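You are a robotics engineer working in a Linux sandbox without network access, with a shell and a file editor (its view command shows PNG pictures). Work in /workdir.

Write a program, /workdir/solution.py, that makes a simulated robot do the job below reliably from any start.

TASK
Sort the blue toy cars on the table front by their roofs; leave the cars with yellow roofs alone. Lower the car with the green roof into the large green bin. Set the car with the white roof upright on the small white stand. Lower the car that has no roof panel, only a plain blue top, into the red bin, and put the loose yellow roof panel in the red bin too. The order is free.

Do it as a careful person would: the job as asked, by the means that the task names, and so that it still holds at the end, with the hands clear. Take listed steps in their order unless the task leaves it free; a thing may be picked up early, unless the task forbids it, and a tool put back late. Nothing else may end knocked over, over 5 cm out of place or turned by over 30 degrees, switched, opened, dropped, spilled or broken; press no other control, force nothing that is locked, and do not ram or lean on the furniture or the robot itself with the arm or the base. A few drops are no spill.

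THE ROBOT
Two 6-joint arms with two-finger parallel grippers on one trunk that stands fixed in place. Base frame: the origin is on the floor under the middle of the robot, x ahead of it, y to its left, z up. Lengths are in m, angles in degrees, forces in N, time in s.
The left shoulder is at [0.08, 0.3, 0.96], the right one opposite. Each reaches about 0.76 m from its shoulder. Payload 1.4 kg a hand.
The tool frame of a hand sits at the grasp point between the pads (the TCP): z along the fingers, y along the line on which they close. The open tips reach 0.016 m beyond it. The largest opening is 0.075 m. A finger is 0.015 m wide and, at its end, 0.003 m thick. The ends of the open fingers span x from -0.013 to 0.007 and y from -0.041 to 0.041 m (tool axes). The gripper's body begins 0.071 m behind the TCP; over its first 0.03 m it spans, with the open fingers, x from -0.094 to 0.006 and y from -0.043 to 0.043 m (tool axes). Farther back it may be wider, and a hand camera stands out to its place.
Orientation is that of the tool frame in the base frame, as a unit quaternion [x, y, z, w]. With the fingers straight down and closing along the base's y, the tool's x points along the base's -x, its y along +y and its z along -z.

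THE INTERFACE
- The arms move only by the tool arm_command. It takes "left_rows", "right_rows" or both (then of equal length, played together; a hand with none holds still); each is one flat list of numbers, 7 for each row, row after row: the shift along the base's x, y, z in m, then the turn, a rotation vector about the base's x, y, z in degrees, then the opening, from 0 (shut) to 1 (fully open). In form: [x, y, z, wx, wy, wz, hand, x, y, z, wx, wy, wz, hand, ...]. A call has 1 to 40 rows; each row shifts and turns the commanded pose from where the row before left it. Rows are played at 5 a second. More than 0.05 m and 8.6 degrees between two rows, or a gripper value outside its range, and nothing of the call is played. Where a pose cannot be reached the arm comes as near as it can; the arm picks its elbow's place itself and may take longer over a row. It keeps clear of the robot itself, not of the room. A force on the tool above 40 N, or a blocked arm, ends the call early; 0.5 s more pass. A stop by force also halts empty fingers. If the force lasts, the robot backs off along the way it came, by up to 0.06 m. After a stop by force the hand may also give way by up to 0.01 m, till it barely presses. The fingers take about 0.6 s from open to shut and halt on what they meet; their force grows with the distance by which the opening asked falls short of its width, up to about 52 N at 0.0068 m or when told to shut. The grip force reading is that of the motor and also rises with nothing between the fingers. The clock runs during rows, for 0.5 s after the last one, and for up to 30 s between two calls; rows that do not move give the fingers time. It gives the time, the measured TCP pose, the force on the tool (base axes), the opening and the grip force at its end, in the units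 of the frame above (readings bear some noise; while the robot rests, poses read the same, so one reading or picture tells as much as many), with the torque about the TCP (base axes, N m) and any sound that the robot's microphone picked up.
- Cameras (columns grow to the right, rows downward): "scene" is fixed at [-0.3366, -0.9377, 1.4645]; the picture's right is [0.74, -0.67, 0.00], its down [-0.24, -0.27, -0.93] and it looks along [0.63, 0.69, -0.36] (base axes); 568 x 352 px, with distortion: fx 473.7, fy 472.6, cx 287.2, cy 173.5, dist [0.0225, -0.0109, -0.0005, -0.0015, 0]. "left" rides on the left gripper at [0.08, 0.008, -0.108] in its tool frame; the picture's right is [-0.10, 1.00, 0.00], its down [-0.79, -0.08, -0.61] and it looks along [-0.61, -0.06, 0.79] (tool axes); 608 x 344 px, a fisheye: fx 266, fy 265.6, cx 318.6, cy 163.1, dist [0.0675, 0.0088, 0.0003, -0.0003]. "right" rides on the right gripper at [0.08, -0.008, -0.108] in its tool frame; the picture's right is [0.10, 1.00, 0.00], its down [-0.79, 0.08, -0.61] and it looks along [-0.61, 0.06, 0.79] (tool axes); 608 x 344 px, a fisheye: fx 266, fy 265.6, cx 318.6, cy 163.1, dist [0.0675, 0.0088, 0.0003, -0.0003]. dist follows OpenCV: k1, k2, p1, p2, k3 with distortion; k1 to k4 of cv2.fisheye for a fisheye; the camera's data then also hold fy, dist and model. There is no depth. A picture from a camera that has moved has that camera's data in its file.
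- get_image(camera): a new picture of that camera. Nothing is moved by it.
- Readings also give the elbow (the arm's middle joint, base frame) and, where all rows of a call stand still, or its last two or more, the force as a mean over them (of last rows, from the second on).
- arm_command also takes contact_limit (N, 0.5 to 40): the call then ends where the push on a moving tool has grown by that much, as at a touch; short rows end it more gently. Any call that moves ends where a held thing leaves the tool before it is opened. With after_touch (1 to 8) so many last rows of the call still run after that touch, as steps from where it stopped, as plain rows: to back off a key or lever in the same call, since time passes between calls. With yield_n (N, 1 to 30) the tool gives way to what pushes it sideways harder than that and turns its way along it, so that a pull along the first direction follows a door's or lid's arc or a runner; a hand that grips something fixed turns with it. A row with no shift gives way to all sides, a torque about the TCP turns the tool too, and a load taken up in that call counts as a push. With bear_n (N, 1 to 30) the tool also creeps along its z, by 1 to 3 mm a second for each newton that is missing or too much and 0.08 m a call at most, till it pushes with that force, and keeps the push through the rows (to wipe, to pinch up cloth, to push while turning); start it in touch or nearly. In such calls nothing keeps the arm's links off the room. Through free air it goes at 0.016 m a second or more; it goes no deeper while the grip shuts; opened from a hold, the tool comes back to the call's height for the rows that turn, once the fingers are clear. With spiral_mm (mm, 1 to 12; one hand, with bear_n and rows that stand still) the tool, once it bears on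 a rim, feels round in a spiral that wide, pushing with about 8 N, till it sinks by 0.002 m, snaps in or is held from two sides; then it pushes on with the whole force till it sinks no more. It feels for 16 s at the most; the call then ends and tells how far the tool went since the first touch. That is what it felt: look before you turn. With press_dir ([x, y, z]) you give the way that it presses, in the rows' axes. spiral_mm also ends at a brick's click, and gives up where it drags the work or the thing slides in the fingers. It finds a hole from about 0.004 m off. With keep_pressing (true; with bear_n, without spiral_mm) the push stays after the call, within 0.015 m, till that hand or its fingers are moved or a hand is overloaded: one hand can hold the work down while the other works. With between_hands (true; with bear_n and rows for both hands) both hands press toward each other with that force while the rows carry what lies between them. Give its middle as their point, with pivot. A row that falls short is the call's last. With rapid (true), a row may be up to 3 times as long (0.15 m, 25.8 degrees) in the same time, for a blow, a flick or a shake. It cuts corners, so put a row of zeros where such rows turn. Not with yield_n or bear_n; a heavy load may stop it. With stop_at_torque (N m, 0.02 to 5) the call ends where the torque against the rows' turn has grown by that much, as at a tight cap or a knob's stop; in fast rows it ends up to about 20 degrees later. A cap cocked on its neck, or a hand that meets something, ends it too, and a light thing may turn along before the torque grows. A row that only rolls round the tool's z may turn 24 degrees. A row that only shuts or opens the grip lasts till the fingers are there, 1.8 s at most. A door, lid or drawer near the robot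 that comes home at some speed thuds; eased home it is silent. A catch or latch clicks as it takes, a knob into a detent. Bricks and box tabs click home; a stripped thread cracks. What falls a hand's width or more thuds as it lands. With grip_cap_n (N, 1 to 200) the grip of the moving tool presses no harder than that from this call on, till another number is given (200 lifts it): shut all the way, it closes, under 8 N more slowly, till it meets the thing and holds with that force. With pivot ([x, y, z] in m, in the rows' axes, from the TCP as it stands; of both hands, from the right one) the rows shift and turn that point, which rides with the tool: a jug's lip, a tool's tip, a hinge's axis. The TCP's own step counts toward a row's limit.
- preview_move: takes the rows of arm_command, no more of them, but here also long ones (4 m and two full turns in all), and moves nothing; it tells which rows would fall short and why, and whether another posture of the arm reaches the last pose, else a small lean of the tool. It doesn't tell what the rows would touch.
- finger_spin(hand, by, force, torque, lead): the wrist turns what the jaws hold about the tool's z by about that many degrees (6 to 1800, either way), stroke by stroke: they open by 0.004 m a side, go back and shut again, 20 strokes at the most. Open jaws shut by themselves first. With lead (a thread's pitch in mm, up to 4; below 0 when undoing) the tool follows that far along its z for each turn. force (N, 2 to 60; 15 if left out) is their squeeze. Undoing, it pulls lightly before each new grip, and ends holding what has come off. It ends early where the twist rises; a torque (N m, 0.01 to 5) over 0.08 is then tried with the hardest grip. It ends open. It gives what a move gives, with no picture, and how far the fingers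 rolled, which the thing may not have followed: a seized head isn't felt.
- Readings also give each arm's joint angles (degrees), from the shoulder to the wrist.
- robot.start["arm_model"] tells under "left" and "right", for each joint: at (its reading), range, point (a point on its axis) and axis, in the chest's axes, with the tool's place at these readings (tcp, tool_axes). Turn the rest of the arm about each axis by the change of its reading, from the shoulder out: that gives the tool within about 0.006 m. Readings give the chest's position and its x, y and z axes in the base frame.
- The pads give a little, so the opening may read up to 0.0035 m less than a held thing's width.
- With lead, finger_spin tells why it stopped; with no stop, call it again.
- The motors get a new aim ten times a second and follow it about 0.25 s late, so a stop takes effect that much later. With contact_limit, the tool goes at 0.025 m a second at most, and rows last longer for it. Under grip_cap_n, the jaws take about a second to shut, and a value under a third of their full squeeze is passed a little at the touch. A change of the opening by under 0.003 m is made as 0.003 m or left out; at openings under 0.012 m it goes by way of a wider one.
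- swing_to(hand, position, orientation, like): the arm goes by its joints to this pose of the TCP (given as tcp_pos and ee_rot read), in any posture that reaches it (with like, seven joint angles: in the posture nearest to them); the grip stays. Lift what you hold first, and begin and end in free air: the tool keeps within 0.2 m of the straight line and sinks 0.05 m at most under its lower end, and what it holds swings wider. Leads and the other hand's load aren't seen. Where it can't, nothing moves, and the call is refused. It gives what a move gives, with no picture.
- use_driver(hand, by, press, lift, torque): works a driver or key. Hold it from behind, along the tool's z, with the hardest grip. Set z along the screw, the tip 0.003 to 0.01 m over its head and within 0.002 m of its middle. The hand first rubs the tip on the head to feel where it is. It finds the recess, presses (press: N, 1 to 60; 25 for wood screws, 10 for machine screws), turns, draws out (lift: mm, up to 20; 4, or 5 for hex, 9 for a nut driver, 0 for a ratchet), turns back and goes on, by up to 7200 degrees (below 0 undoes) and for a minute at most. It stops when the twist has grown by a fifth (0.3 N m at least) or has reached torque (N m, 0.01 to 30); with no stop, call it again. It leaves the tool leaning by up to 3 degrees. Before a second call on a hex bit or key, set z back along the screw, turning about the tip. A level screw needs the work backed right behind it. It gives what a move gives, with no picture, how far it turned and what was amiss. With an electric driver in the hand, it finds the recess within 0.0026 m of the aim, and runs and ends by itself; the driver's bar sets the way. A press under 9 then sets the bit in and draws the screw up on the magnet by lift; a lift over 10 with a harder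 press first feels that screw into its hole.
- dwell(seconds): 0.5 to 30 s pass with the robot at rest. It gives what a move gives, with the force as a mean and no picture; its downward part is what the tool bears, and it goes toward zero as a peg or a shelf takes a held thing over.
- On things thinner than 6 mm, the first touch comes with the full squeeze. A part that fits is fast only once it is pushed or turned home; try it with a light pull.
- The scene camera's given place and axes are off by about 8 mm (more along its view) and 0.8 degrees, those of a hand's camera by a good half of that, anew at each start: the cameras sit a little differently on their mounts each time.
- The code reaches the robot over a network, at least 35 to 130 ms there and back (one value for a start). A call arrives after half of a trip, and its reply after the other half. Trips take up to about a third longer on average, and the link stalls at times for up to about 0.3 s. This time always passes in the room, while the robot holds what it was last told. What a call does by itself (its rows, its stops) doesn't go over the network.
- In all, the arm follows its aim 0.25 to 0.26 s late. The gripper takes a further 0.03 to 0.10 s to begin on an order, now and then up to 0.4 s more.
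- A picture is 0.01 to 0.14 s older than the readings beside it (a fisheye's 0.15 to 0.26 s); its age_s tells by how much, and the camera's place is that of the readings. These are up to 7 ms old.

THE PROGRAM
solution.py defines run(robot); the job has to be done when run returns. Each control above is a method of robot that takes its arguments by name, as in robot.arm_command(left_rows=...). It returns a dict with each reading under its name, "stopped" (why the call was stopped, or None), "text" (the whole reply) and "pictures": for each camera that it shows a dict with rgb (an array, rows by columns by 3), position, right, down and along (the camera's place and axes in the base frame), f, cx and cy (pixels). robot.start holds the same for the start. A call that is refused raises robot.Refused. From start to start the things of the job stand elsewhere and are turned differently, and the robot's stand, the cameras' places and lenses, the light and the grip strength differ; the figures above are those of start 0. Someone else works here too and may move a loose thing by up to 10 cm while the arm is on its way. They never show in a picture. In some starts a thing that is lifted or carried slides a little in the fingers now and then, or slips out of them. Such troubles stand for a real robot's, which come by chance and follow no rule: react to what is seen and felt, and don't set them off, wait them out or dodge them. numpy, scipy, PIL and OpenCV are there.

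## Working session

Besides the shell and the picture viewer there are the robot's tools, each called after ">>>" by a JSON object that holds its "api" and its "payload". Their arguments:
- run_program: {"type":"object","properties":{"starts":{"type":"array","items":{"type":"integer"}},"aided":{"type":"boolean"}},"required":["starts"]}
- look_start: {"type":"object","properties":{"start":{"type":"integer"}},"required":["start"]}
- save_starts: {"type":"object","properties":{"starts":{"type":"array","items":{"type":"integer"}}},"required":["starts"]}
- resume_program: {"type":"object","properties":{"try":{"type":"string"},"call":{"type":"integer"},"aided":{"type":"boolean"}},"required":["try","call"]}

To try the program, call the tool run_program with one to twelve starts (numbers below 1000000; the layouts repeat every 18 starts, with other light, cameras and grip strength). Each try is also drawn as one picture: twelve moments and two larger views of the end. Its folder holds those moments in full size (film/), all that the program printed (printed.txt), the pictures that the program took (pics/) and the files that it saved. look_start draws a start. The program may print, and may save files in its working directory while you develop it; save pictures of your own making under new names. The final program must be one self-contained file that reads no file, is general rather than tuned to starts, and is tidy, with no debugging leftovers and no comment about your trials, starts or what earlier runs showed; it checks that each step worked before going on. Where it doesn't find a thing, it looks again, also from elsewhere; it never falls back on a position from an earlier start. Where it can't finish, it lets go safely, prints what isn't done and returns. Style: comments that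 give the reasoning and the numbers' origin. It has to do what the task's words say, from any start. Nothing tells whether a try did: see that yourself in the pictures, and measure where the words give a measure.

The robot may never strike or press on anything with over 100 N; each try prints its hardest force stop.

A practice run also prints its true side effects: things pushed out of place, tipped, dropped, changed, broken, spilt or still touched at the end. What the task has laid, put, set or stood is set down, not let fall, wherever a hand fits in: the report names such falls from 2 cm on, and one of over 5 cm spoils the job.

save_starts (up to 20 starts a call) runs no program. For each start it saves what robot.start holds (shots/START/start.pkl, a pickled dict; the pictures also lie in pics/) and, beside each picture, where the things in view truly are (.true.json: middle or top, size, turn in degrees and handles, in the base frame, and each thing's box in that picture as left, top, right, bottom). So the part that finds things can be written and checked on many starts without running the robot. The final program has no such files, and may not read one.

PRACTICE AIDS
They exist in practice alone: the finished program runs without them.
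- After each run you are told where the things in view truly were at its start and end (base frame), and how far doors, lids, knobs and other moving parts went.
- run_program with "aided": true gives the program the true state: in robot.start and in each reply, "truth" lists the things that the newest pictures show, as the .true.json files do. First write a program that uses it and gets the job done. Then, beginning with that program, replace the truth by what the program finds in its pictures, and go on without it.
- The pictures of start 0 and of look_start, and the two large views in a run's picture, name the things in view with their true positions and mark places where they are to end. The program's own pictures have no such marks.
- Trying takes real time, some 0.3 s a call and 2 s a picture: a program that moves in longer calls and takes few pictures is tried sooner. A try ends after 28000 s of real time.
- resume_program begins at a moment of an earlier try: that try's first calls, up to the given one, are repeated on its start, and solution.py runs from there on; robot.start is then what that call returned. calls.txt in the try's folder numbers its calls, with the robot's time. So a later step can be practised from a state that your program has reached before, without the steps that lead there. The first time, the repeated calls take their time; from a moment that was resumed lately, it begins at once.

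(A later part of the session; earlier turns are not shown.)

```bash
cd /workdir; ls -la src dev; wc -l src/*.py; cat src/00_head.py src/10_geometry.py src/20_arm.py
```

```text
dev:
total 43164
drwxr-xr-x 2 agent agent     4096 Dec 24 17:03 .
drwxr-xr-x 9 agent agent     4096 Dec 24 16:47 ..
-rw-r--r-- 1 agent agent     1596 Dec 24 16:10 cam.py
-rw-r--r-- 1 agent agent  4832104 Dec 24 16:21 carve.npy
-rw-r--r-- 1 agent agent     1843 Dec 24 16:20 carve.py
-rw-r--r-- 1 agent agent      962 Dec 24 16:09 e1.py
-rw-r--r-- 1 agent agent     2466 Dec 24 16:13 e2.py
-rw-r--r-- 1 agent agent      629 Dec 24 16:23 e3.py
-rw-r--r-- 1 agent agent     1324 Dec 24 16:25 e4.py
-rw-r--r-- 1 agent agent     1792 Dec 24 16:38 e5.py
-rw-r--r-- 1 agent agent     1087 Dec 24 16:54 e6.py
-rw-r--r-- 1 agent agent     1015 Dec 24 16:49 e7.py
-rw-r--r-- 1 agent agent     1356 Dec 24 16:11 err.py
-rw-r--r-- 1 agent agent     1616 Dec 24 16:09 exlib.py
-rw-r--r-- 1 agent agent     1136 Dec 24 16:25 exlib2.py
-rw-r--r-- 1 agent agent     1744 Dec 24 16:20 fiterr.py
-rw-r--r-- 1 agent agent     1011 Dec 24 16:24 gov.py
-rw-r--r-- 1 agent agent     1137 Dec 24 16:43 ident.py
-rw-r--r-- 1 agent agent     1590 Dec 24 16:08 kin.py
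-rw-r--r-- 1 agent agent      733 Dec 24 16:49 lib.py
-rw-r--r-- 1 agent agent      568 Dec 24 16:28 logm.py
-rw-r--r-- 1 agent agent     3449 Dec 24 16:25 model3.py
-rw-r--r-- 1 agent agent      532 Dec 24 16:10 mont.py
-rw-r--r-- 1 agent agent     1539 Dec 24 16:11 ov.py
-rw-r--r-- 1 agent agent     1205 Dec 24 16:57 ovl.py
-rw-r--r-- 1 agent agent      812 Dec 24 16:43 plot.py
-rw-r--r-- 1 agent agent      987 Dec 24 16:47 rec.py
-rw-r--r-- 1 agent agent      697 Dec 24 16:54 recm.py
-rw-r--r-- 1 agent agent     1095 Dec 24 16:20 rect.py
-rw-r--r-- 1 agent agent     4178 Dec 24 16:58 refine.py
-rw-r--r-- 1 agent agent     1007 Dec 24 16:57 set3.py
-rw-r--r-- 1 agent agent 39204954 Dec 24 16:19 sfm.pkl
-rw-r--r-- 1 agent agent     5268 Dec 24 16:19 sfm.py
-rw-r--r-- 1 agent agent      865 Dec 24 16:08 t1.py
-rw-r--r-- 1 agent agent      940 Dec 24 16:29 t2.py
-rw-r--r-- 1 agent agent     1271 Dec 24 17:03 truth.py
-rw-r--r-- 1 agent agent      794 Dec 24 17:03 tsurvey.py
-rw-r--r-- 1 agent agent     4282 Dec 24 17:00 x2.pkl

src:
total 64
drwxr-xr-x 2 agent agent  4096 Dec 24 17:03 .
drwxr-xr-x 9 agent agent  4096 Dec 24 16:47 ..
-rw-r--r-- 1 agent agent   429 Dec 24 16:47 00_head.py
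-rw-r--r-- 1 agent agent  2995 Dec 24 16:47 10_geometry.py
-rw-r--r-- 1 agent agent  6297 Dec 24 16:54 20_arm.py
-rw-r--r-- 1 agent agent  8706 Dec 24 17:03 30_shapes.py
-rw-r--r-- 1 agent agent 12042 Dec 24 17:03 40_picture.py
-rw-r--r-- 1 agent agent 14308 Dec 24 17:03 50_world.py
   15 src/00_head.py
   88 src/10_geometry.py
  120 src/20_arm.py
  161 src/30_shapes.py
  205 src/40_picture.py
  265 src/50_world.py
  854 total
"""Sorts the toy cars on the bench by their roofs."""
import cv2
import numpy as np
from scipy.ndimage import map_coordinates
from scipy.spatial import ConvexHull
from scipy.spatial.transform import Rotation

HANDS = ('left', 'right')
MM = 0.001
DEG = np.pi / 180
BENCH = 0.85  # height of the bench top, the level that everything is referred to


class Trouble(Exception):
    """A step could not be done; the text says why."""


# ---------------------------------------------------------------- geometry
# Poses are 4 x 4 matrices. All helpers also take whole arrays of them.

def norm(v):
    return np.linalg.norm(v, axis=-1)


def unit(v):
    return v / (norm(v)[..., None] + 1e-12)


def pose_of(step):
    """The pose with this shift (first three numbers) and rotation vector (last three)."""
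    step = np.asarray(step, float)
    pose = np.zeros(step.shape[:-1] + (4, 4))
    turn = Rotation.from_rotvec(step[..., 3:].reshape(-1, 3)).as_matrix()
    pose[..., :3, :3] = turn.reshape(step.shape[:-1] + (3, 3))
    pose[..., :3, 3] = step[..., :3]
    pose[..., 3, 3] = 1
    return pose


def step_of(pose):
    """The inverse of pose_of."""
    turn = Rotation.from_matrix(pose[..., :3, :3].reshape(-1, 3, 3)).as_rotvec()
    return np.concatenate([pose[..., :3, 3], turn.reshape(pose.shape[:-2] + (3,))], -1)


def pose_from(position, axes):
    pose = np.eye(4)
    pose[:3, :3] = Rotation.from_matrix(np.transpose(axes)).as_matrix()
    pose[:3, 3] = position
    return pose


def upright(x, y, z, heading):
    x, y, z, heading = np.broadcast_arrays(x, y, z, heading)
    return pose_of(np.stack([x, y, z, 0 * x, 0 * x, heading], -1))


def leaning(x, y, z, heading, lean):
    """A hand with its fingers down, then leant so that they point toward the heading."""
    lean = np.asarray(lean, float)[..., None]
    return upright(x, y, z, heading) @ pose_of((np.pi - lean) * [0, 0, 0, 0, 1, 0])


def heading_of(pose):
    return np.arctan2(pose[..., 1, 0], pose[..., 0, 0])


def inverse(pose):
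    back = np.zeros_like(pose)
    back[..., :3, :3] = pose[..., :3, :3].swapaxes(-1, -2)
    back[..., :3, 3:] = -back[..., :3, :3] @ pose[..., :3, 3:]
    back[..., 3, 3] = 1
    return back


def moved(pose, points):
    return points @ pose[..., :3, :3].swapaxes(-1, -2) + pose[..., None, :3, 3]


def gap(goal, pose):
    """Shift and turn, in the base's axes, that lead from the pose to the goal."""
    change = goal @ inverse(pose)
    change[..., :3, 3] = goal[..., :3, 3] - pose[..., :3, 3]
    return step_of(change)


def minimise(misfit, x, rounds, longest=0.25):
    """Levenberg-Marquardt on each row of x at once. Returns the rows and their squared misfits."""
    x = np.array(x, float)
    eye, nudge = np.eye(x.shape[1]), 2e-4
    damping = np.full(len(x), 10.0)
    now = misfit(x[:, None])[:, 0]
    for _ in range(rounds):
        slope = (misfit(x[:, None] + nudge * eye) - now[:, None]) / nudge
        step = -np.linalg.solve(slope @ slope.swapaxes(1, 2) + damping[:, None, None] * eye,
                                slope @ now[..., None])[..., 0]
        step *= np.minimum(1, longest / (np.abs(step).max(1, keepdims=True) + 1e-12))
        trial = misfit((x + step)[:, None])[:, 0]
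        better = norm(trial) < norm(now)
        x[better] += step[better]
        now[better] = trial[better]
        damping = np.where(better, damping / 3, damping * 8)
    return x, norm(now) ** 2


# ---------------------------------------------------------------- the arms

JOINTS = [0, 1, 3, 4, 5, 6]  # the third of the seven listed joints does not move
STIFFNESS = np.array([80, 80, 80, 10, 10, 10.0])  # N m/rad, from the sag under a load
# By so much a joint trails its command through friction; the shoulder's grows with the reach (per m).
DEAD_BAND = np.array([0.2, 0.0, 0.25, 0.35, 0.25, 0.25]) * DEG
SHOULDER_BAND = np.array([0, 1.2, 0, 0, 0, 0]) * DEG
STRAIGHT_ELBOW = 14 * DEG  # the elbow's reading with the arm stretched
LEVER = np.array([1, 1, 1, 0.15, 0.15, 0.15])  # a turn counts as the shift it gives at 0.15 m


class Arm:
    """One arm's kinematics, and its motion along paths of joint angles."""

    def __init__(self, robot, hand):
        self.robot, self.hand = robot, hand
        start = robot.start
        model = start['arm_model'][hand]
        chest = pose_from(start['chest position'], start['chest axes'])
        self.home = np.array(model['at'])[JOINTS] * DEG
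        self.limits = np.array(model['range'])[JOINTS].T * DEG
        self.limits[0, 2] = STRAIGHT_ELBOW
        self.points = moved(chest, np.array(model['point'])[JOINTS])
        self.axes = unit(np.array(model['axis'])[JOINTS] @ chest[:3, :3].T)
        self.home_tool = chest @ pose_from(model['tcp'], model['tool_axes'])
        self.twists = np.zeros((6, 4, 4))
        self.twists[:, :3, :3] = np.cross(np.eye(3), self.axes[:, None])
        self.twists[:, :3, 3] = np.cross(self.points, self.axes)

        self.read(start)
        picture = start['pictures'][hand]
        self.mount = inverse(self.reading) @ pose_from(
            picture['position'], [picture['right'], picture['down'], picture['along']])
        self.aim = self.reading  # the commanded pose, from which the next row starts
        self.goal = self.q  # the joint angles last asked for
        self.side = np.zeros(6)  # which way each joint last moved
        self.trim = np.zeros(6)  # what the last corrections added to the command
        self.opening = 1.0
        self.weight, self.weight_at = 0.0, np.zeros(3)  # the load, and where in the tool it acts

    def links(self, q):
        """How each link has been displaced from the model's posture at these joint angles."""
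        turn = (q - self.home)[..., None, None]
        links = np.eye(4) + np.sin(turn) * self.twists + (1 - np.cos(turn)) * (self.twists @ self.twists)
        for joint in range(1, 6):
            links[..., joint, :, :] = links[..., joint - 1, :, :] @ links[..., joint, :, :]
        return links

    def tool(self, q):
        return self.links(q)[..., 5, :, :] @ self.home_tool

    def read(self, reply):
        """Takes the readings over. The tool's pose is read finer than the joints, so it refines them."""
        axes = Rotation.from_quat(reply[self.hand + '_ee_rot']).as_matrix().T
        self.reading = pose_from(reply[self.hand + '_tcp_pos'], axes)
        self.width = reply[self.hand + '_gripper_width']
        rough = np.array(reply[self.hand + '_joint angles'])[JOINTS] * DEG
        self.q = minimise(lambda q: np.concatenate(
            [gap(self.reading, self.tool(q)) * LEVER / (0.15 * MM), (q - rough) / (0.3 * DEG)], -1),
            [rough], 2)[0][0]

    def aim_for(self, q):
        """The command that brings the soft joints to rest at q, against friction and the load."""
        links = self.links(q)
        centre = moved(links[5] @ self.home_tool, self.weight_at[None])
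        axes = (links[:, :3, :3] @ self.axes[..., None])[..., 0]
        points = moved(links, self.points[:, None])[:, 0]
        torque = (np.cross(centre - points, [0, 0, self.weight]) * axes).sum(1)
        band = DEAD_BAND + SHOULDER_BAND * norm((centre[0] - points[1])[:2])
        return self.tool(np.clip(q + self.side * band + self.trim + torque / STIFFNESS, *self.limits))

    def play(self, aims, **options):
        """Sends the poses as rows, cut to the 0.05 m and 8.6 degrees that a row may have."""
        rows = []
        for aim in aims:
            step = gap(aim, self.aim)
            parts = 1 + int(max(norm(step[:3]) / 0.045, norm(step[3:]) / (8 * DEG)))
            rows += [[*step[:3] / parts, *step[3:] / DEG / parts, self.opening]] * parts
            self.aim = aim
        for first in range(0, len(rows), 40):
            flat = np.ravel(rows[first:first + 40]).tolist()
            reply = self.robot.arm_command(**{self.hand + '_rows': flat}, **options)
            self.read(reply)
            if reply['stopped']:
                self.take_stand()
                raise Trouble(f"the {self.hand} arm was stopped: {reply['stopped']}")

    def take_stand(self):
        """After a stop the commanded pose is not known. swing_to sets it outright."""

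    def follow(self, path, pace=1.0):
        """Goes through the postures, at about 0.12 m/s and 25 degrees/s times the pace."""
        aims, last = [], self.q
        for corner in path:
            shift = norm(gap(self.tool(corner), self.tool(last))[:3])
            parts = 1 + int(max(shift / 0.025, np.abs(corner - last).max() / (5 * DEG)) / pace)
            self.side = np.where(np.abs(corner - last) > 0.15 * DEG, np.sign(corner - last), self.side)
            self.trim *= np.exp(-np.abs(corner - last).max() / (15 * DEG))
            aims += [self.aim_for(q) for q in np.linspace(last, corner, parts + 1)[1:]]
            last = corner
        self.goal = last
        self.play(aims + aims[-1:])

    def settle(self, within=1.3 * MM, tries=6):
        """Corrects what friction has left of the way to the goal. For free air only."""
        goal, scale = self.tool(self.goal), np.array([1, 1, 1, 0.05, 0.05, 0.05])
        reluctance = np.array([1, 5, 1, 1, 1, 1]) / DEG  # the shoulder sticks, so the others do the work
        for _ in range(tries):
            if norm(gap(goal, self.reading) * scale) < within:
                break
            better = minimise(lambda q: np.concatenate(
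                [gap(goal, self.tool(q)) * scale / (0.5 * MM), (q - self.q) * reluctance], -1), [self.q], 3)[0][0]
            self.trim += np.clip(0.85 * (better - self.q), -DEG, DEG)
            self.play([self.aim_for(self.goal)])

    def grip(self, opening):
        self.opening = opening
        self.play([self.aim] * 4)
```

```bash
cd /workdir; cat src/30_shapes.py src/40_picture.py
```

```text
# ---------------------------------------------------------------- the shapes of things
# Each shape is a set of painted convex parts. The sizes, in mm, were measured in close pictures.
# A thing's frame lies on the ground under its middle, with x toward its front and z up.

NONE, BLUE, GREEN, RED, YELLOW, WHITE, DARK = range(7)


class Shape:
    def __init__(self, parts, colour=NONE):
        self.colour = colour  # the paint that covers most of it
        self.paints = np.array([paint for paint, _ in parts])
        self.parts = [np.array(points, float) * MM for _, points in parts]
        planes, firsts, edges, sides, owners = [], [], [], [], []
        for number, points in enumerate(self.parts):
            hull = ConvexHull(points)
            _, kept, face = np.unique(hull.equations.round(5) + 0.0, axis=0, return_index=True, return_inverse=True)
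            face = face.ravel() + len(planes)
            firsts.append(len(planes))
            planes += list(hull.equations[kept])
            for triangle, corner in np.argwhere(face[:, None] < face[hull.neighbors]):
                edges.append(points[np.delete(hull.simplices[triangle], corner)])
                sides.append((face[triangle], face[hull.neighbors[triangle, corner]]))
                owners.append(number)
        self.planes, self.firsts = np.array(planes, np.float32), firsts
        self.edges, self.sides, self.owners = np.array(edges), np.array(sides), np.array(owners)
        self.ahead = 2 * MM * (self.paints != colour) * (colour == BLUE)  # a car's flat details win a tie
        corners = np.vstack(self.parts)
        self.low, self.high = corners.min(0), corners.max(0)
        self.middle = (self.low + self.high) / 2
        self.radius = norm(corners - self.middle).max()

    def cast(self, pose, rays):
        """How far each ray from the camera goes to the shape (inf: it misses), and the part it meets."""
        depth, part = np.full(len(rays), np.inf), np.zeros(len(rays), int)
        eye, rays = inverse(pose)[:3, 3], rays @ pose[:3, :3]
        way = self.middle - eye
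        near = (norm(way) < self.radius) | (norm(np.cross(rays, way)) < self.radius) & (rays @ way > 0)
        if near.any():
            slope = rays[near].astype(np.float32) @ self.planes[:, :3].T + np.float32(1e-9)
            reach = -(self.planes @ np.append(eye, 1).astype(np.float32)) / slope
            enter = np.maximum.reduceat(np.where(slope < 0, reach, -np.inf), self.firsts, axis=1)
            leave = np.minimum.reduceat(np.where(slope < 0, np.inf, reach), self.firsts, axis=1)
            enter[(enter > leave) | (enter < 0)] = np.inf
            depth[near], part[near] = enter.min(1), (enter - self.ahead).argmin(1)
        return depth, part


def box(xs, ys, zs):
    return [(x, y, z) for x in xs for y in ys for z in zs]


def other_side(points):
    return [(x, -y, z) for x, y, z in points]


def both_sides(points):
    return list(points) + other_side(points)


def ring(radius, corners):
    angle = (np.arange(corners) + 0.5) * 2 * np.pi / corners
    return zip(radius * np.cos(angle), radius * np.sin(angle))


def screw(x, z):
    return [(x + a, b, z - down) for a, b in ring(SIZE['screw'][0], 8) for down in (0, 1.5)]


def wheel_disc(x, radius, ys):
    return [(x + a, y, 17 + b) for a, b in ring(radius, 16 if radius > 8 else 8) for y in ys]


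def roof_panel(x, z):
    """57 by 45 by 7 mm with round corners; its upper edge is bevelled."""
    return [(x + a * u, b * v, z + w) for u, v, w in SIZE['panel'] for a in (-1, 1) for b in (-1, 1)]


SIZE = dict(
    nose=[(82, 12.5, 13.5), (81.5, 12.5, 27), (78, 30.5, 11), (79, 29.5, 29), (73, 20, 37.5), (69, 37.5, 9.5), (70.5, 39.5, 29.5), (67, 32.5, 39.5), (48, 40, 8), (48, 42, 31), (48.5, 36, 42.5), (48, 15, 43)],
    doors=[(19.5, 36, 9), (20, 39, 29), (19, 36.5, 40.5), (18.5, 28.5, 47), (-25, 36, 8.5), (-24.5, 39.5, 28.5), (-25, 37.5, 41), (-25, 28, 46)],
    tail=[(-52, 40, 8), (-51.5, 42.5, 32.5), (-52.5, 35.5, 45.5), (-72, 38, 9.5), (-72.5, 40, 34.5), (-73, 31.5, 45), (-78, 31, 12), (-79, 30.5, 38), (-80.5, 14, 14.5), (-81, 14.5, 41)],
    cabin=[(20.5, 31.5, 46), (-52, 30, 45), (6, 26, 59.5), (-39, 25.5, 60)],
    side=[(7, 29.5, 46.5), (-34.5, 28.5, 47), (0.5, 27, 57), (-32, 26.5, 56.5)],
    screen=[(18, 24.5, 46), (8, 20.5, 57.5)],
    rear=[(-52.5, 24, 46), (-39, 20, 58)],
    panel=[(20.5, 22, 2.5), (19, 25.5, 1.5), (15, 27, 0), (23, 22.5, 5), (21, 26, 4.5), (15, 28.5, 4), (19, 22, 7.5), (15, 25.5, 7.5)],
    screw=[4.5],
    screws=[(-24.5, 65.5), (32.5, 46.5)],
    plain_screw=[(-24.5, 65)],
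    wheels=[48.5, -51, 17, 32, 42.5, 11.5, 4.5],
    roof=[-18, 58],
    bin=[116.5, 74.5, 112.5, 70, 124.5, 68, 10.5, 3, 5],
    label=[53, 31.5, 56],
    stand=[85, 25, 38, 4, 4, 8, 14, 41.5, 3.5, 3],
    foot=[12, 12, 25, 26.5, 2.5],
    tip=[(6, 2.5, 16.5), (-5.5, 2.5, 17.5), (6.5, 6.5, -10), (-19, 5, 1)],
    root=[(7, 21.5, -47.5), (-41, 8, -33.5), (-54, 20, -51)],
)


def car_shape(roof):
    """A car with a roof panel of that paint, or with none (BLUE). The roof is its last part."""
    S = SIZE
    parts = [(BLUE, both_sides(p)) for p in (S['nose'] + S['doors'][:4], S['doors'], S['doors'][4:] + S['tail'], S['cabin'])]
    for pane in (S['screen'], S['rear']):
        parts.append((DARK, both_sides([(x - np.sign(x) * back, y, z) for x, y, z in pane for back in (0, 0.5)])))
    one_side = [(DARK, [(x, y - back, z) for x, y, z in S['side'] for back in (0, 0.5)])]
    front, rear, radius, inner, outer, rim, hub = S['wheels']
    for x in (front, rear):
        one_side += [(DARK, wheel_disc(x, radius, (inner, outer))), (WHITE, wheel_disc(x, rim, (outer, outer + 0.3))),
                     (RED, wheel_disc(x, hub, (outer, outer + 1.2)))]
    parts += one_side + [(paint, other_side(points)) for paint, points in one_side]
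    parts += [(RED, screw(*S['screws'][1])), (RED, screw(*(S['plain_screw'] if roof == BLUE else S['screws'])[0]))]
    top = box((-36, 3), (-22, 22), (59, 60.5)) if roof == BLUE else roof_panel(*S['roof'])
    return Shape(parts + [(roof, top)], BLUE)


def bin_shape(paint):
    """An open bin that widens a little upward. Its front wall is low and bears a white label."""
    top_x, top_y, foot_x, foot_y, height, front, post, wall, floor = SIZE['bin']

    def piece(xs, ys, zs):  # x and y as at the rim
        return [(x - np.sign(x) * (top_x - foot_x) * (1 - z / height), y - np.sign(y) * (top_y - foot_y) * (1 - z / height), z)
                for x, y, z in box(xs, ys, zs)]
    side = [piece((-top_x, top_x), (top_y - wall, top_y), (0, height)),
            piece((top_x - wall, top_x), (top_y - post, top_y), (front, height))]
    pieces = side + [other_side(points) for points in side] + [
        piece((-top_x, top_x), (-top_y, top_y), (0, floor)),
        piece((-top_x, wall - top_x), (-top_y, top_y), (0, height)),
        piece((top_x - wall, top_x), (-top_y, top_y), (0, front)),
        piece((-top_x, 15 - top_x), (-top_y, top_y), (107, 111))]  # a ledge along the back wall
    half, low, high = SIZE['label']
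    label = piece((top_x - 1, top_x + 0.5), (-half, half), (low, high))
    return Shape([(paint, points) for points in pieces] + [(WHITE, label)], paint)


def stand_shape():
    """A plate on a pedestal, with a lip at each end and a lipped tab at each side. It is as white as
    the bench; what shows are its upright faces, which are darker. So each piece is dark with a white top."""
    length, width, top, thick, lip, lip_height, tab, tab_out, tab_height, tab_lip = SIZE['stand']
    pieces = [((-length - lip, length + lip), (-width, width), top - thick, top),
              ((-tab, tab), (-tab_out - tab_lip, tab_out + tab_lip), top - thick, top)]
    for sign in (-1, 1):
        pieces += [((sign * length, sign * (length + lip)), (-width, width), top, top + lip_height),
                   ((-tab, tab), (sign * tab_out, sign * (tab_out + tab_lip)), top, top + tab_height)]
    x, y = SIZE['foot'][2:4]
    return Shape([(DARK, box(xs, ys, (low, high - 0.1))) for xs, ys, low, high in pieces] +
                 [(WHITE, box(xs, ys, (high - 0.1, high))) for xs, ys, _, high in pieces] +
                 [(NONE, box((-x, x), (-y, y), (0, 3)))])


def fingers_shape(width):
    """The two fingers in the tool frame, that far apart."""
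    pieces = [SIZE['tip'], SIZE['tip'][2:] + SIZE['root']]
    pieces = [[(x, width / MM / 2 + y * out, z) for x, y, z in points for out in (0, 1)] for points in pieces]
    return Shape([(DARK, points) for points in pieces + [other_side(points) for points in pieces]])


HAND_BODY = Shape([(DARK, box((-94, 9), (-66, 66), (-75, -48))), (DARK, box((-94, 9), (-45, 45), (-190, -75)))])


# ---------------------------------------------------------------- pictures

def ramp(value, low, high):
    return np.clip((value - low) / (high - low), 0, 1)


class Picture:
    """A hand camera's picture. Poses given to it are in the camera's frame."""

    def __init__(self, data):
        self.focal, self.centre = np.array([data['f'], data['fy']]), np.array([data['cx'], data['cy']])
        self.angles = np.linspace(0, np.pi / 2, 400)
        self.radii = self.angles * (1 + sum(k * self.angles ** (2 * i + 2) for i, k in enumerate(data['dist'])))
        self.size = np.array(data['rgb'].shape[1::-1])
        rgb = cv2.GaussianBlur(data['rgb'].astype(np.float32), (0, 0), 0.7)
        # The bench and the walls are nearly grey, so the bright, pale pixels give the colour cast.
        pale = (rgb.min(2) > 0.7 * rgb.max(2)) & (rgb.min(2) > 100) & (rgb.max(2) < 250)
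        if pale.sum() > 2000:
            rgb *= rgb[pale].mean() / rgb[pale].mean(0)
        self.rgb = rgb
        hue, saturation, value = cv2.split(cv2.cvtColor(rgb + 6, cv2.COLOR_RGB2HSV))
        # cues[paint] rises by about 1 where a pixel of that paint begins.
        self.cues = np.zeros((7,) + hue.shape, np.float32)
        for paint, middle, half, least in ((BLUE, 209, 20, 0.36), (GREEN, 128, 36, 0.22),
                                           (RED, 355, 24, 0.24), (YELLOW, 52, 14, 0.28)):
            off = np.abs((hue - middle + 180) % 360 - 180)
            self.cues[paint] = ramp(off, half + 5, half - 5) * ramp(saturation, least - 0.08, least + 0.12)
        self.cues[DARK] = -np.log(value + 10) / 0.7
        self.paint = np.where(self.cues[BLUE:WHITE].max(0) > 0.5, BLUE + self.cues[BLUE:WHITE].argmax(0),
                              np.where(value > 0.5 * np.percentile(value, 90), WHITE, DARK))

    def pixels(self, points):
        side = norm(points[..., :2]) + 1e-9
        angle = np.arctan2(side, points[..., 2])
        radius = np.interp(angle, self.angles, self.radii)
        return points[..., :2] * (radius / side)[..., None] * self.focal + self.centre

    def rays(self, pixels):
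        flat = (pixels - self.centre) / self.focal
        angle = np.interp(norm(flat), self.radii, self.angles)[..., None]
        return np.concatenate([unit(flat) * np.sin(angle), np.cos(angle)], -1)

    def shows(self, pixels):
        """Inside the picture, and inside the lens's circle."""
        return (np.abs(pixels - self.size / 2) < self.size / 2 - 4).all(-1) & (norm(pixels - self.centre) < 312)

    @staticmethod
    def at(plane, pixels):
        return cv2.remap(plane, pixels.astype(np.float32), None, cv2.INTER_LINEAR, borderMode=cv2.BORDER_REPLICATE)

    @staticmethod
    def first_hits(scene, rays):
        """For each ray: the depth, the number of the shape in the scene, its part and its paint."""
        depth, which, part, paint = np.full(len(rays), np.inf), *np.full((3, len(rays)), [[-1], [0], [NONE]])
        for number, (shape, pose) in enumerate(scene):
            far, piece = shape.cast(pose, rays)
            hit = far < depth
            depth[hit], which[hit], part[hit], paint[hit] = far[hit], number, piece[hit], shape.paints[piece[hit]]
        return depth, which, part, paint

    def outline(self, shape, pose, others, spacing=4.0):
        """Points on the edges of the shape that ought to show, their directions, and the paints beside them."""
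        eye = inverse(pose)[:3, 3]
        facing = (shape.planes @ np.append(eye, 1) > 0)[shape.sides]
        edges = np.flatnonzero(facing[:, 0] != facing[:, 1])
        ends = shape.edges[edges]
        run = np.append(0, np.cumsum(norm(np.diff(unit(ends - eye), axis=1))[:, 0] * self.focal[0]))
        spot = np.interp(np.arange(0.5, run[-1], max(spacing, run[-1] / 1200)), run, np.arange(len(run)))
        edges, ends = edges[spot.astype(int)], ends[spot.astype(int)]
        along = ends[:, 1] - ends[:, 0]
        points, along = ends[:, 0] + (spot % 1)[:, None] * along, unit(along)
        pixels, across = self.edge_pixels(pose, points, along)
        keep = self.shows(pixels)
        edges, points, along, pixels, across = (a[keep] for a in (edges, points, along, pixels, across))

        probes = pixels + np.array([0, -1.5, 1.5])[:, None, None] * across
        depth, which, part, paint = (a.reshape(3, -1) for a in self.first_hits(
            [(shape, pose)] + others, self.rays(probes.reshape(-1, 2))))
        distance = norm(points - eye)
        keep = (depth[0] > distance - 2.5 * MM) & ((which[1:] == 0) & (part[1:] == shape.owners[edges])).any(0)
        keep &= ((which[1:] <= 0) | (depth[1:] > distance)).all(0)
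        keep &= (paint[1] != paint[2]) & ~np.isin(paint[1:], (NONE, WHITE)).all(0)
        return points[keep], along[keep], paint[1:].T[keep]

    def edge_pixels(self, pose, points, along):
        """Where edge points lie in the picture, and the direction across the edge there."""
        pixels = self.pixels(moved(pose, points))
        tangent = unit(self.pixels(moved(pose, points + 0.2 * MM * along)) - pixels)
        return pixels, tangent[:, ::-1] * [-1, 1]

    def edge_signs(self, pixels, across, paints, reach):
        """For each point, at whole pixels across its edge: how well an edge between its paints shows
        (0 to 1), and exactly where that edge lies."""
        offsets = np.arange(-reach - 2, reach + 3)
        line = pixels[:, None] + offsets[:, None] * across[:, None]
        tangent = across[:, None, ::-1] * [-1, 1]
        rgb = sum(self.at(self.rgb, line + side * tangent) for side in (-1, 0, 1)) / 3
        slope = norm(rgb[:, 2:] - rgb[:, :-2])
        before, peak, after = slope[:, :-2], slope[:, 1:-1], slope[:, 2:]
        cues = np.array([self.at(cue, line) for cue in self.cues])
        rows = np.arange(len(pixels))
        change = cues[paints[:, 0], rows] - cues[paints[:, 1], rows]
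        fits = ramp(change[:, :-4] - change[:, 4:], 0.1, 0.5)
        contrast = peak / (norm(rgb[:, 2:-2]) + 40)
        sign = fits * ramp(contrast, 0.02, 0.10) * (0.7 + 0.3 * peak / (peak.max(1, keepdims=True) + 1e-6))
        sign *= (peak >= before) & (peak > after) & self.shows(line[:, 2:-2])
        exact = offsets[2:-2] + 0.5 * (after - before) / np.maximum(2 * peak - before - after, 1e-6)
        return sign, np.where(sign > 0, exact, 1e3)

    def fit(self, shape, pose, spread, others, chance):
        """Lays the shape's edges on the picture's. spread is the covariance of the pose's error."""
        prior = np.linalg.inv(spread + 1e-10 * np.eye(6))
        start = pose
        for stage, blur in enumerate((2.5, 1.6, 1.0, 1.0)):
            points, along, paints = self.outline(shape, pose, others)
            if len(points) < 16:
                return None
            pixels, across = self.edge_pixels(pose, points, along)
            lever = ((self.pixels(moved(pose @ pose_of(1e-5 * np.eye(6)), points)) - pixels) * across).sum(-1).T / 1e-5
            # The shapes are right to about 0.7 mm, edges are found to about 0.6 pixels.
            error = np.hypot(0.6, 0.7 * MM * self.focal[0] / norm(moved(pose, points)))
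            doubt = np.sqrt(((lever @ spread) * lever).sum(1))
            reach = int(np.clip(2.5 * doubt.max() * (stage == 0), 4 + 2 * error.max(), 20))
            sign, exact = self.edge_signs(pixels, across, paints, reach)
            so_far = step_of(inverse(start) @ pose)
            step = np.zeros(6)
            if stage == 0:
                wide = cv2.GaussianBlur(sign.astype(np.float32), (9, 1), 1.6) * 4
                wide = np.pad(np.minimum(wide, 1), ((0, 0), (1, 1)))
                step = search(lambda steps: wide[np.arange(len(wide)), np.clip(
                    steps @ lever.T + reach + 1.5, 0, 2 * reach + 2).astype(int)].mean(1) * 30, spread, chance, 500)
            for _ in range(4):
                off = (exact - (lever @ step)[:, None]) / error[:, None]
                vote = sign / (1 + (off / (1.5 * blur)) ** 2) ** 2
                best = vote.argmax(1)[:, None]
                vote, found, off = (np.take_along_axis(a, best, 1)[:, 0] for a in (vote, exact, off))
                # Neighbouring points err together, so all of them count as 16 at most.
                weight = np.sqrt(vote * min(1, 16 / (vote.sum() + 1e-9))) / error
                rows = lever * weight[:, None]
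                step = np.linalg.solve(4 * rows.T @ rows + prior, 4 * rows.T @ (found * weight) - prior @ so_far)
            pose = pose @ pose_of(step)
        seen = (np.take_along_axis(sign, best, 1)[:, 0] > 0.2) & (np.abs(off) < 2)
        return Fit(pose, rows, found * weight - rows @ step, seen.mean(), seen.sum())

    def around(self, shape, pose, span, count):
        """About so many pixels, evenly spread, within that distance of the shape's middle."""
        middle = moved(pose, shape.middle[None])[0]
        angle = np.arcsin(span / norm(middle)) if span < norm(middle) else np.pi
        grain = max(1, round(min(angle, 1) * self.focal[0] * np.sqrt(np.pi / count)))
        pixels = np.mgrid[0:self.size[0]:grain, 0:self.size[1]:grain].reshape(2, -1).T
        pixels = pixels[self.shows(pixels)]
        return pixels[self.rays(pixels) @ unit(middle) > np.cos(angle)]

    def paint_shares(self, shape, pose, others):
        """How much of the shape's main colour, and of its last part's, is there (nan: out of sight)."""
        pixels = self.around(shape, pose, shape.radius, 2500)
        _, which, part, paint = self.first_hits([(shape, pose)] + others, self.rays(pixels))
        right = self.paint[pixels[:, 1], pixels[:, 0]] == paint
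        groups = (which == 0) & (paint == shape.colour), (which == 0) & (part == len(shape.parts) - 1)
        return [right[group].mean() if group.sum() >= 15 else np.nan for group in groups]

    def locate(self, shape, pose, spread, others, chance):
        """A rough pose from afar: the one at which the shape's box covers its own colour best."""
        middle = moved(pose, shape.middle[None])[0]
        pixels = self.around(shape, pose, shape.radius + 2.5 * np.sqrt(np.diag(spread)[:3].max()), 4000)
        rays, paint = self.rays(pixels), self.paint[pixels[:, 1], pixels[:, 0]]
        depth, _, _, known = self.first_hits(others, rays)
        worth = np.where(paint == shape.colour, 1.0, np.where(paint == WHITE, -0.7, -0.2))
        worth[(depth < norm(middle)) | (known == shape.colour) & (paint == shape.colour)] = 0
        if (worth > 0).sum() < 8:
            return None
        rays, worth = rays[worth != 0].astype(np.float32), worth[worth != 0]
        low, high = shape.low, shape.high - [0, 0, 0.012 * (shape.colour == BLUE)]

        def cover(steps):
            back = inverse(pose @ pose_of(steps)).astype(np.float32)
            slant = 1 / (back[:, :3, :3] @ rays.T + np.float32(1e-9))
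            first, second = ((bound[:, None].astype(np.float32) - back[:, :3, 3:]) * slant for bound in (low, high))
            return (np.minimum(first, second).max(1).clip(0) < np.maximum(first, second).min(1)) @ worth / 4
        return pose @ pose_of(search(cover, spread, chance, 400))


class Fit:
    """A pose that a picture gave: rows @ (step from it) should equal values."""

    def __init__(self, pose, rows, values, agreement, points):
        basis, self.rows = np.linalg.qr(rows)
        self.pose, self.values = pose, basis.T @ values
        self.agreement, self.points = agreement, points


def search(score, spread, chance, count):
    """The cross-entropy method: the likely step of the highest score."""
    prior = np.linalg.inv(spread + 1e-10 * np.eye(6))
    steps = chance.multivariate_normal(np.zeros(6), spread, 2 * count, method='eigh')
    steps[0] = 0
    scatter = steps.copy()
    for shrink in (0.35, 0.2, 0.12, 0.06, 0):
        order = np.argsort(((steps @ prior) * steps).sum(1) / 2 - score(steps))
        best = steps[order[:12]]
        steps = best[chance.integers(12, size=count)] + shrink * chance.permutation(scatter)[:count]
        steps[:12] = best
    return best[0]
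```

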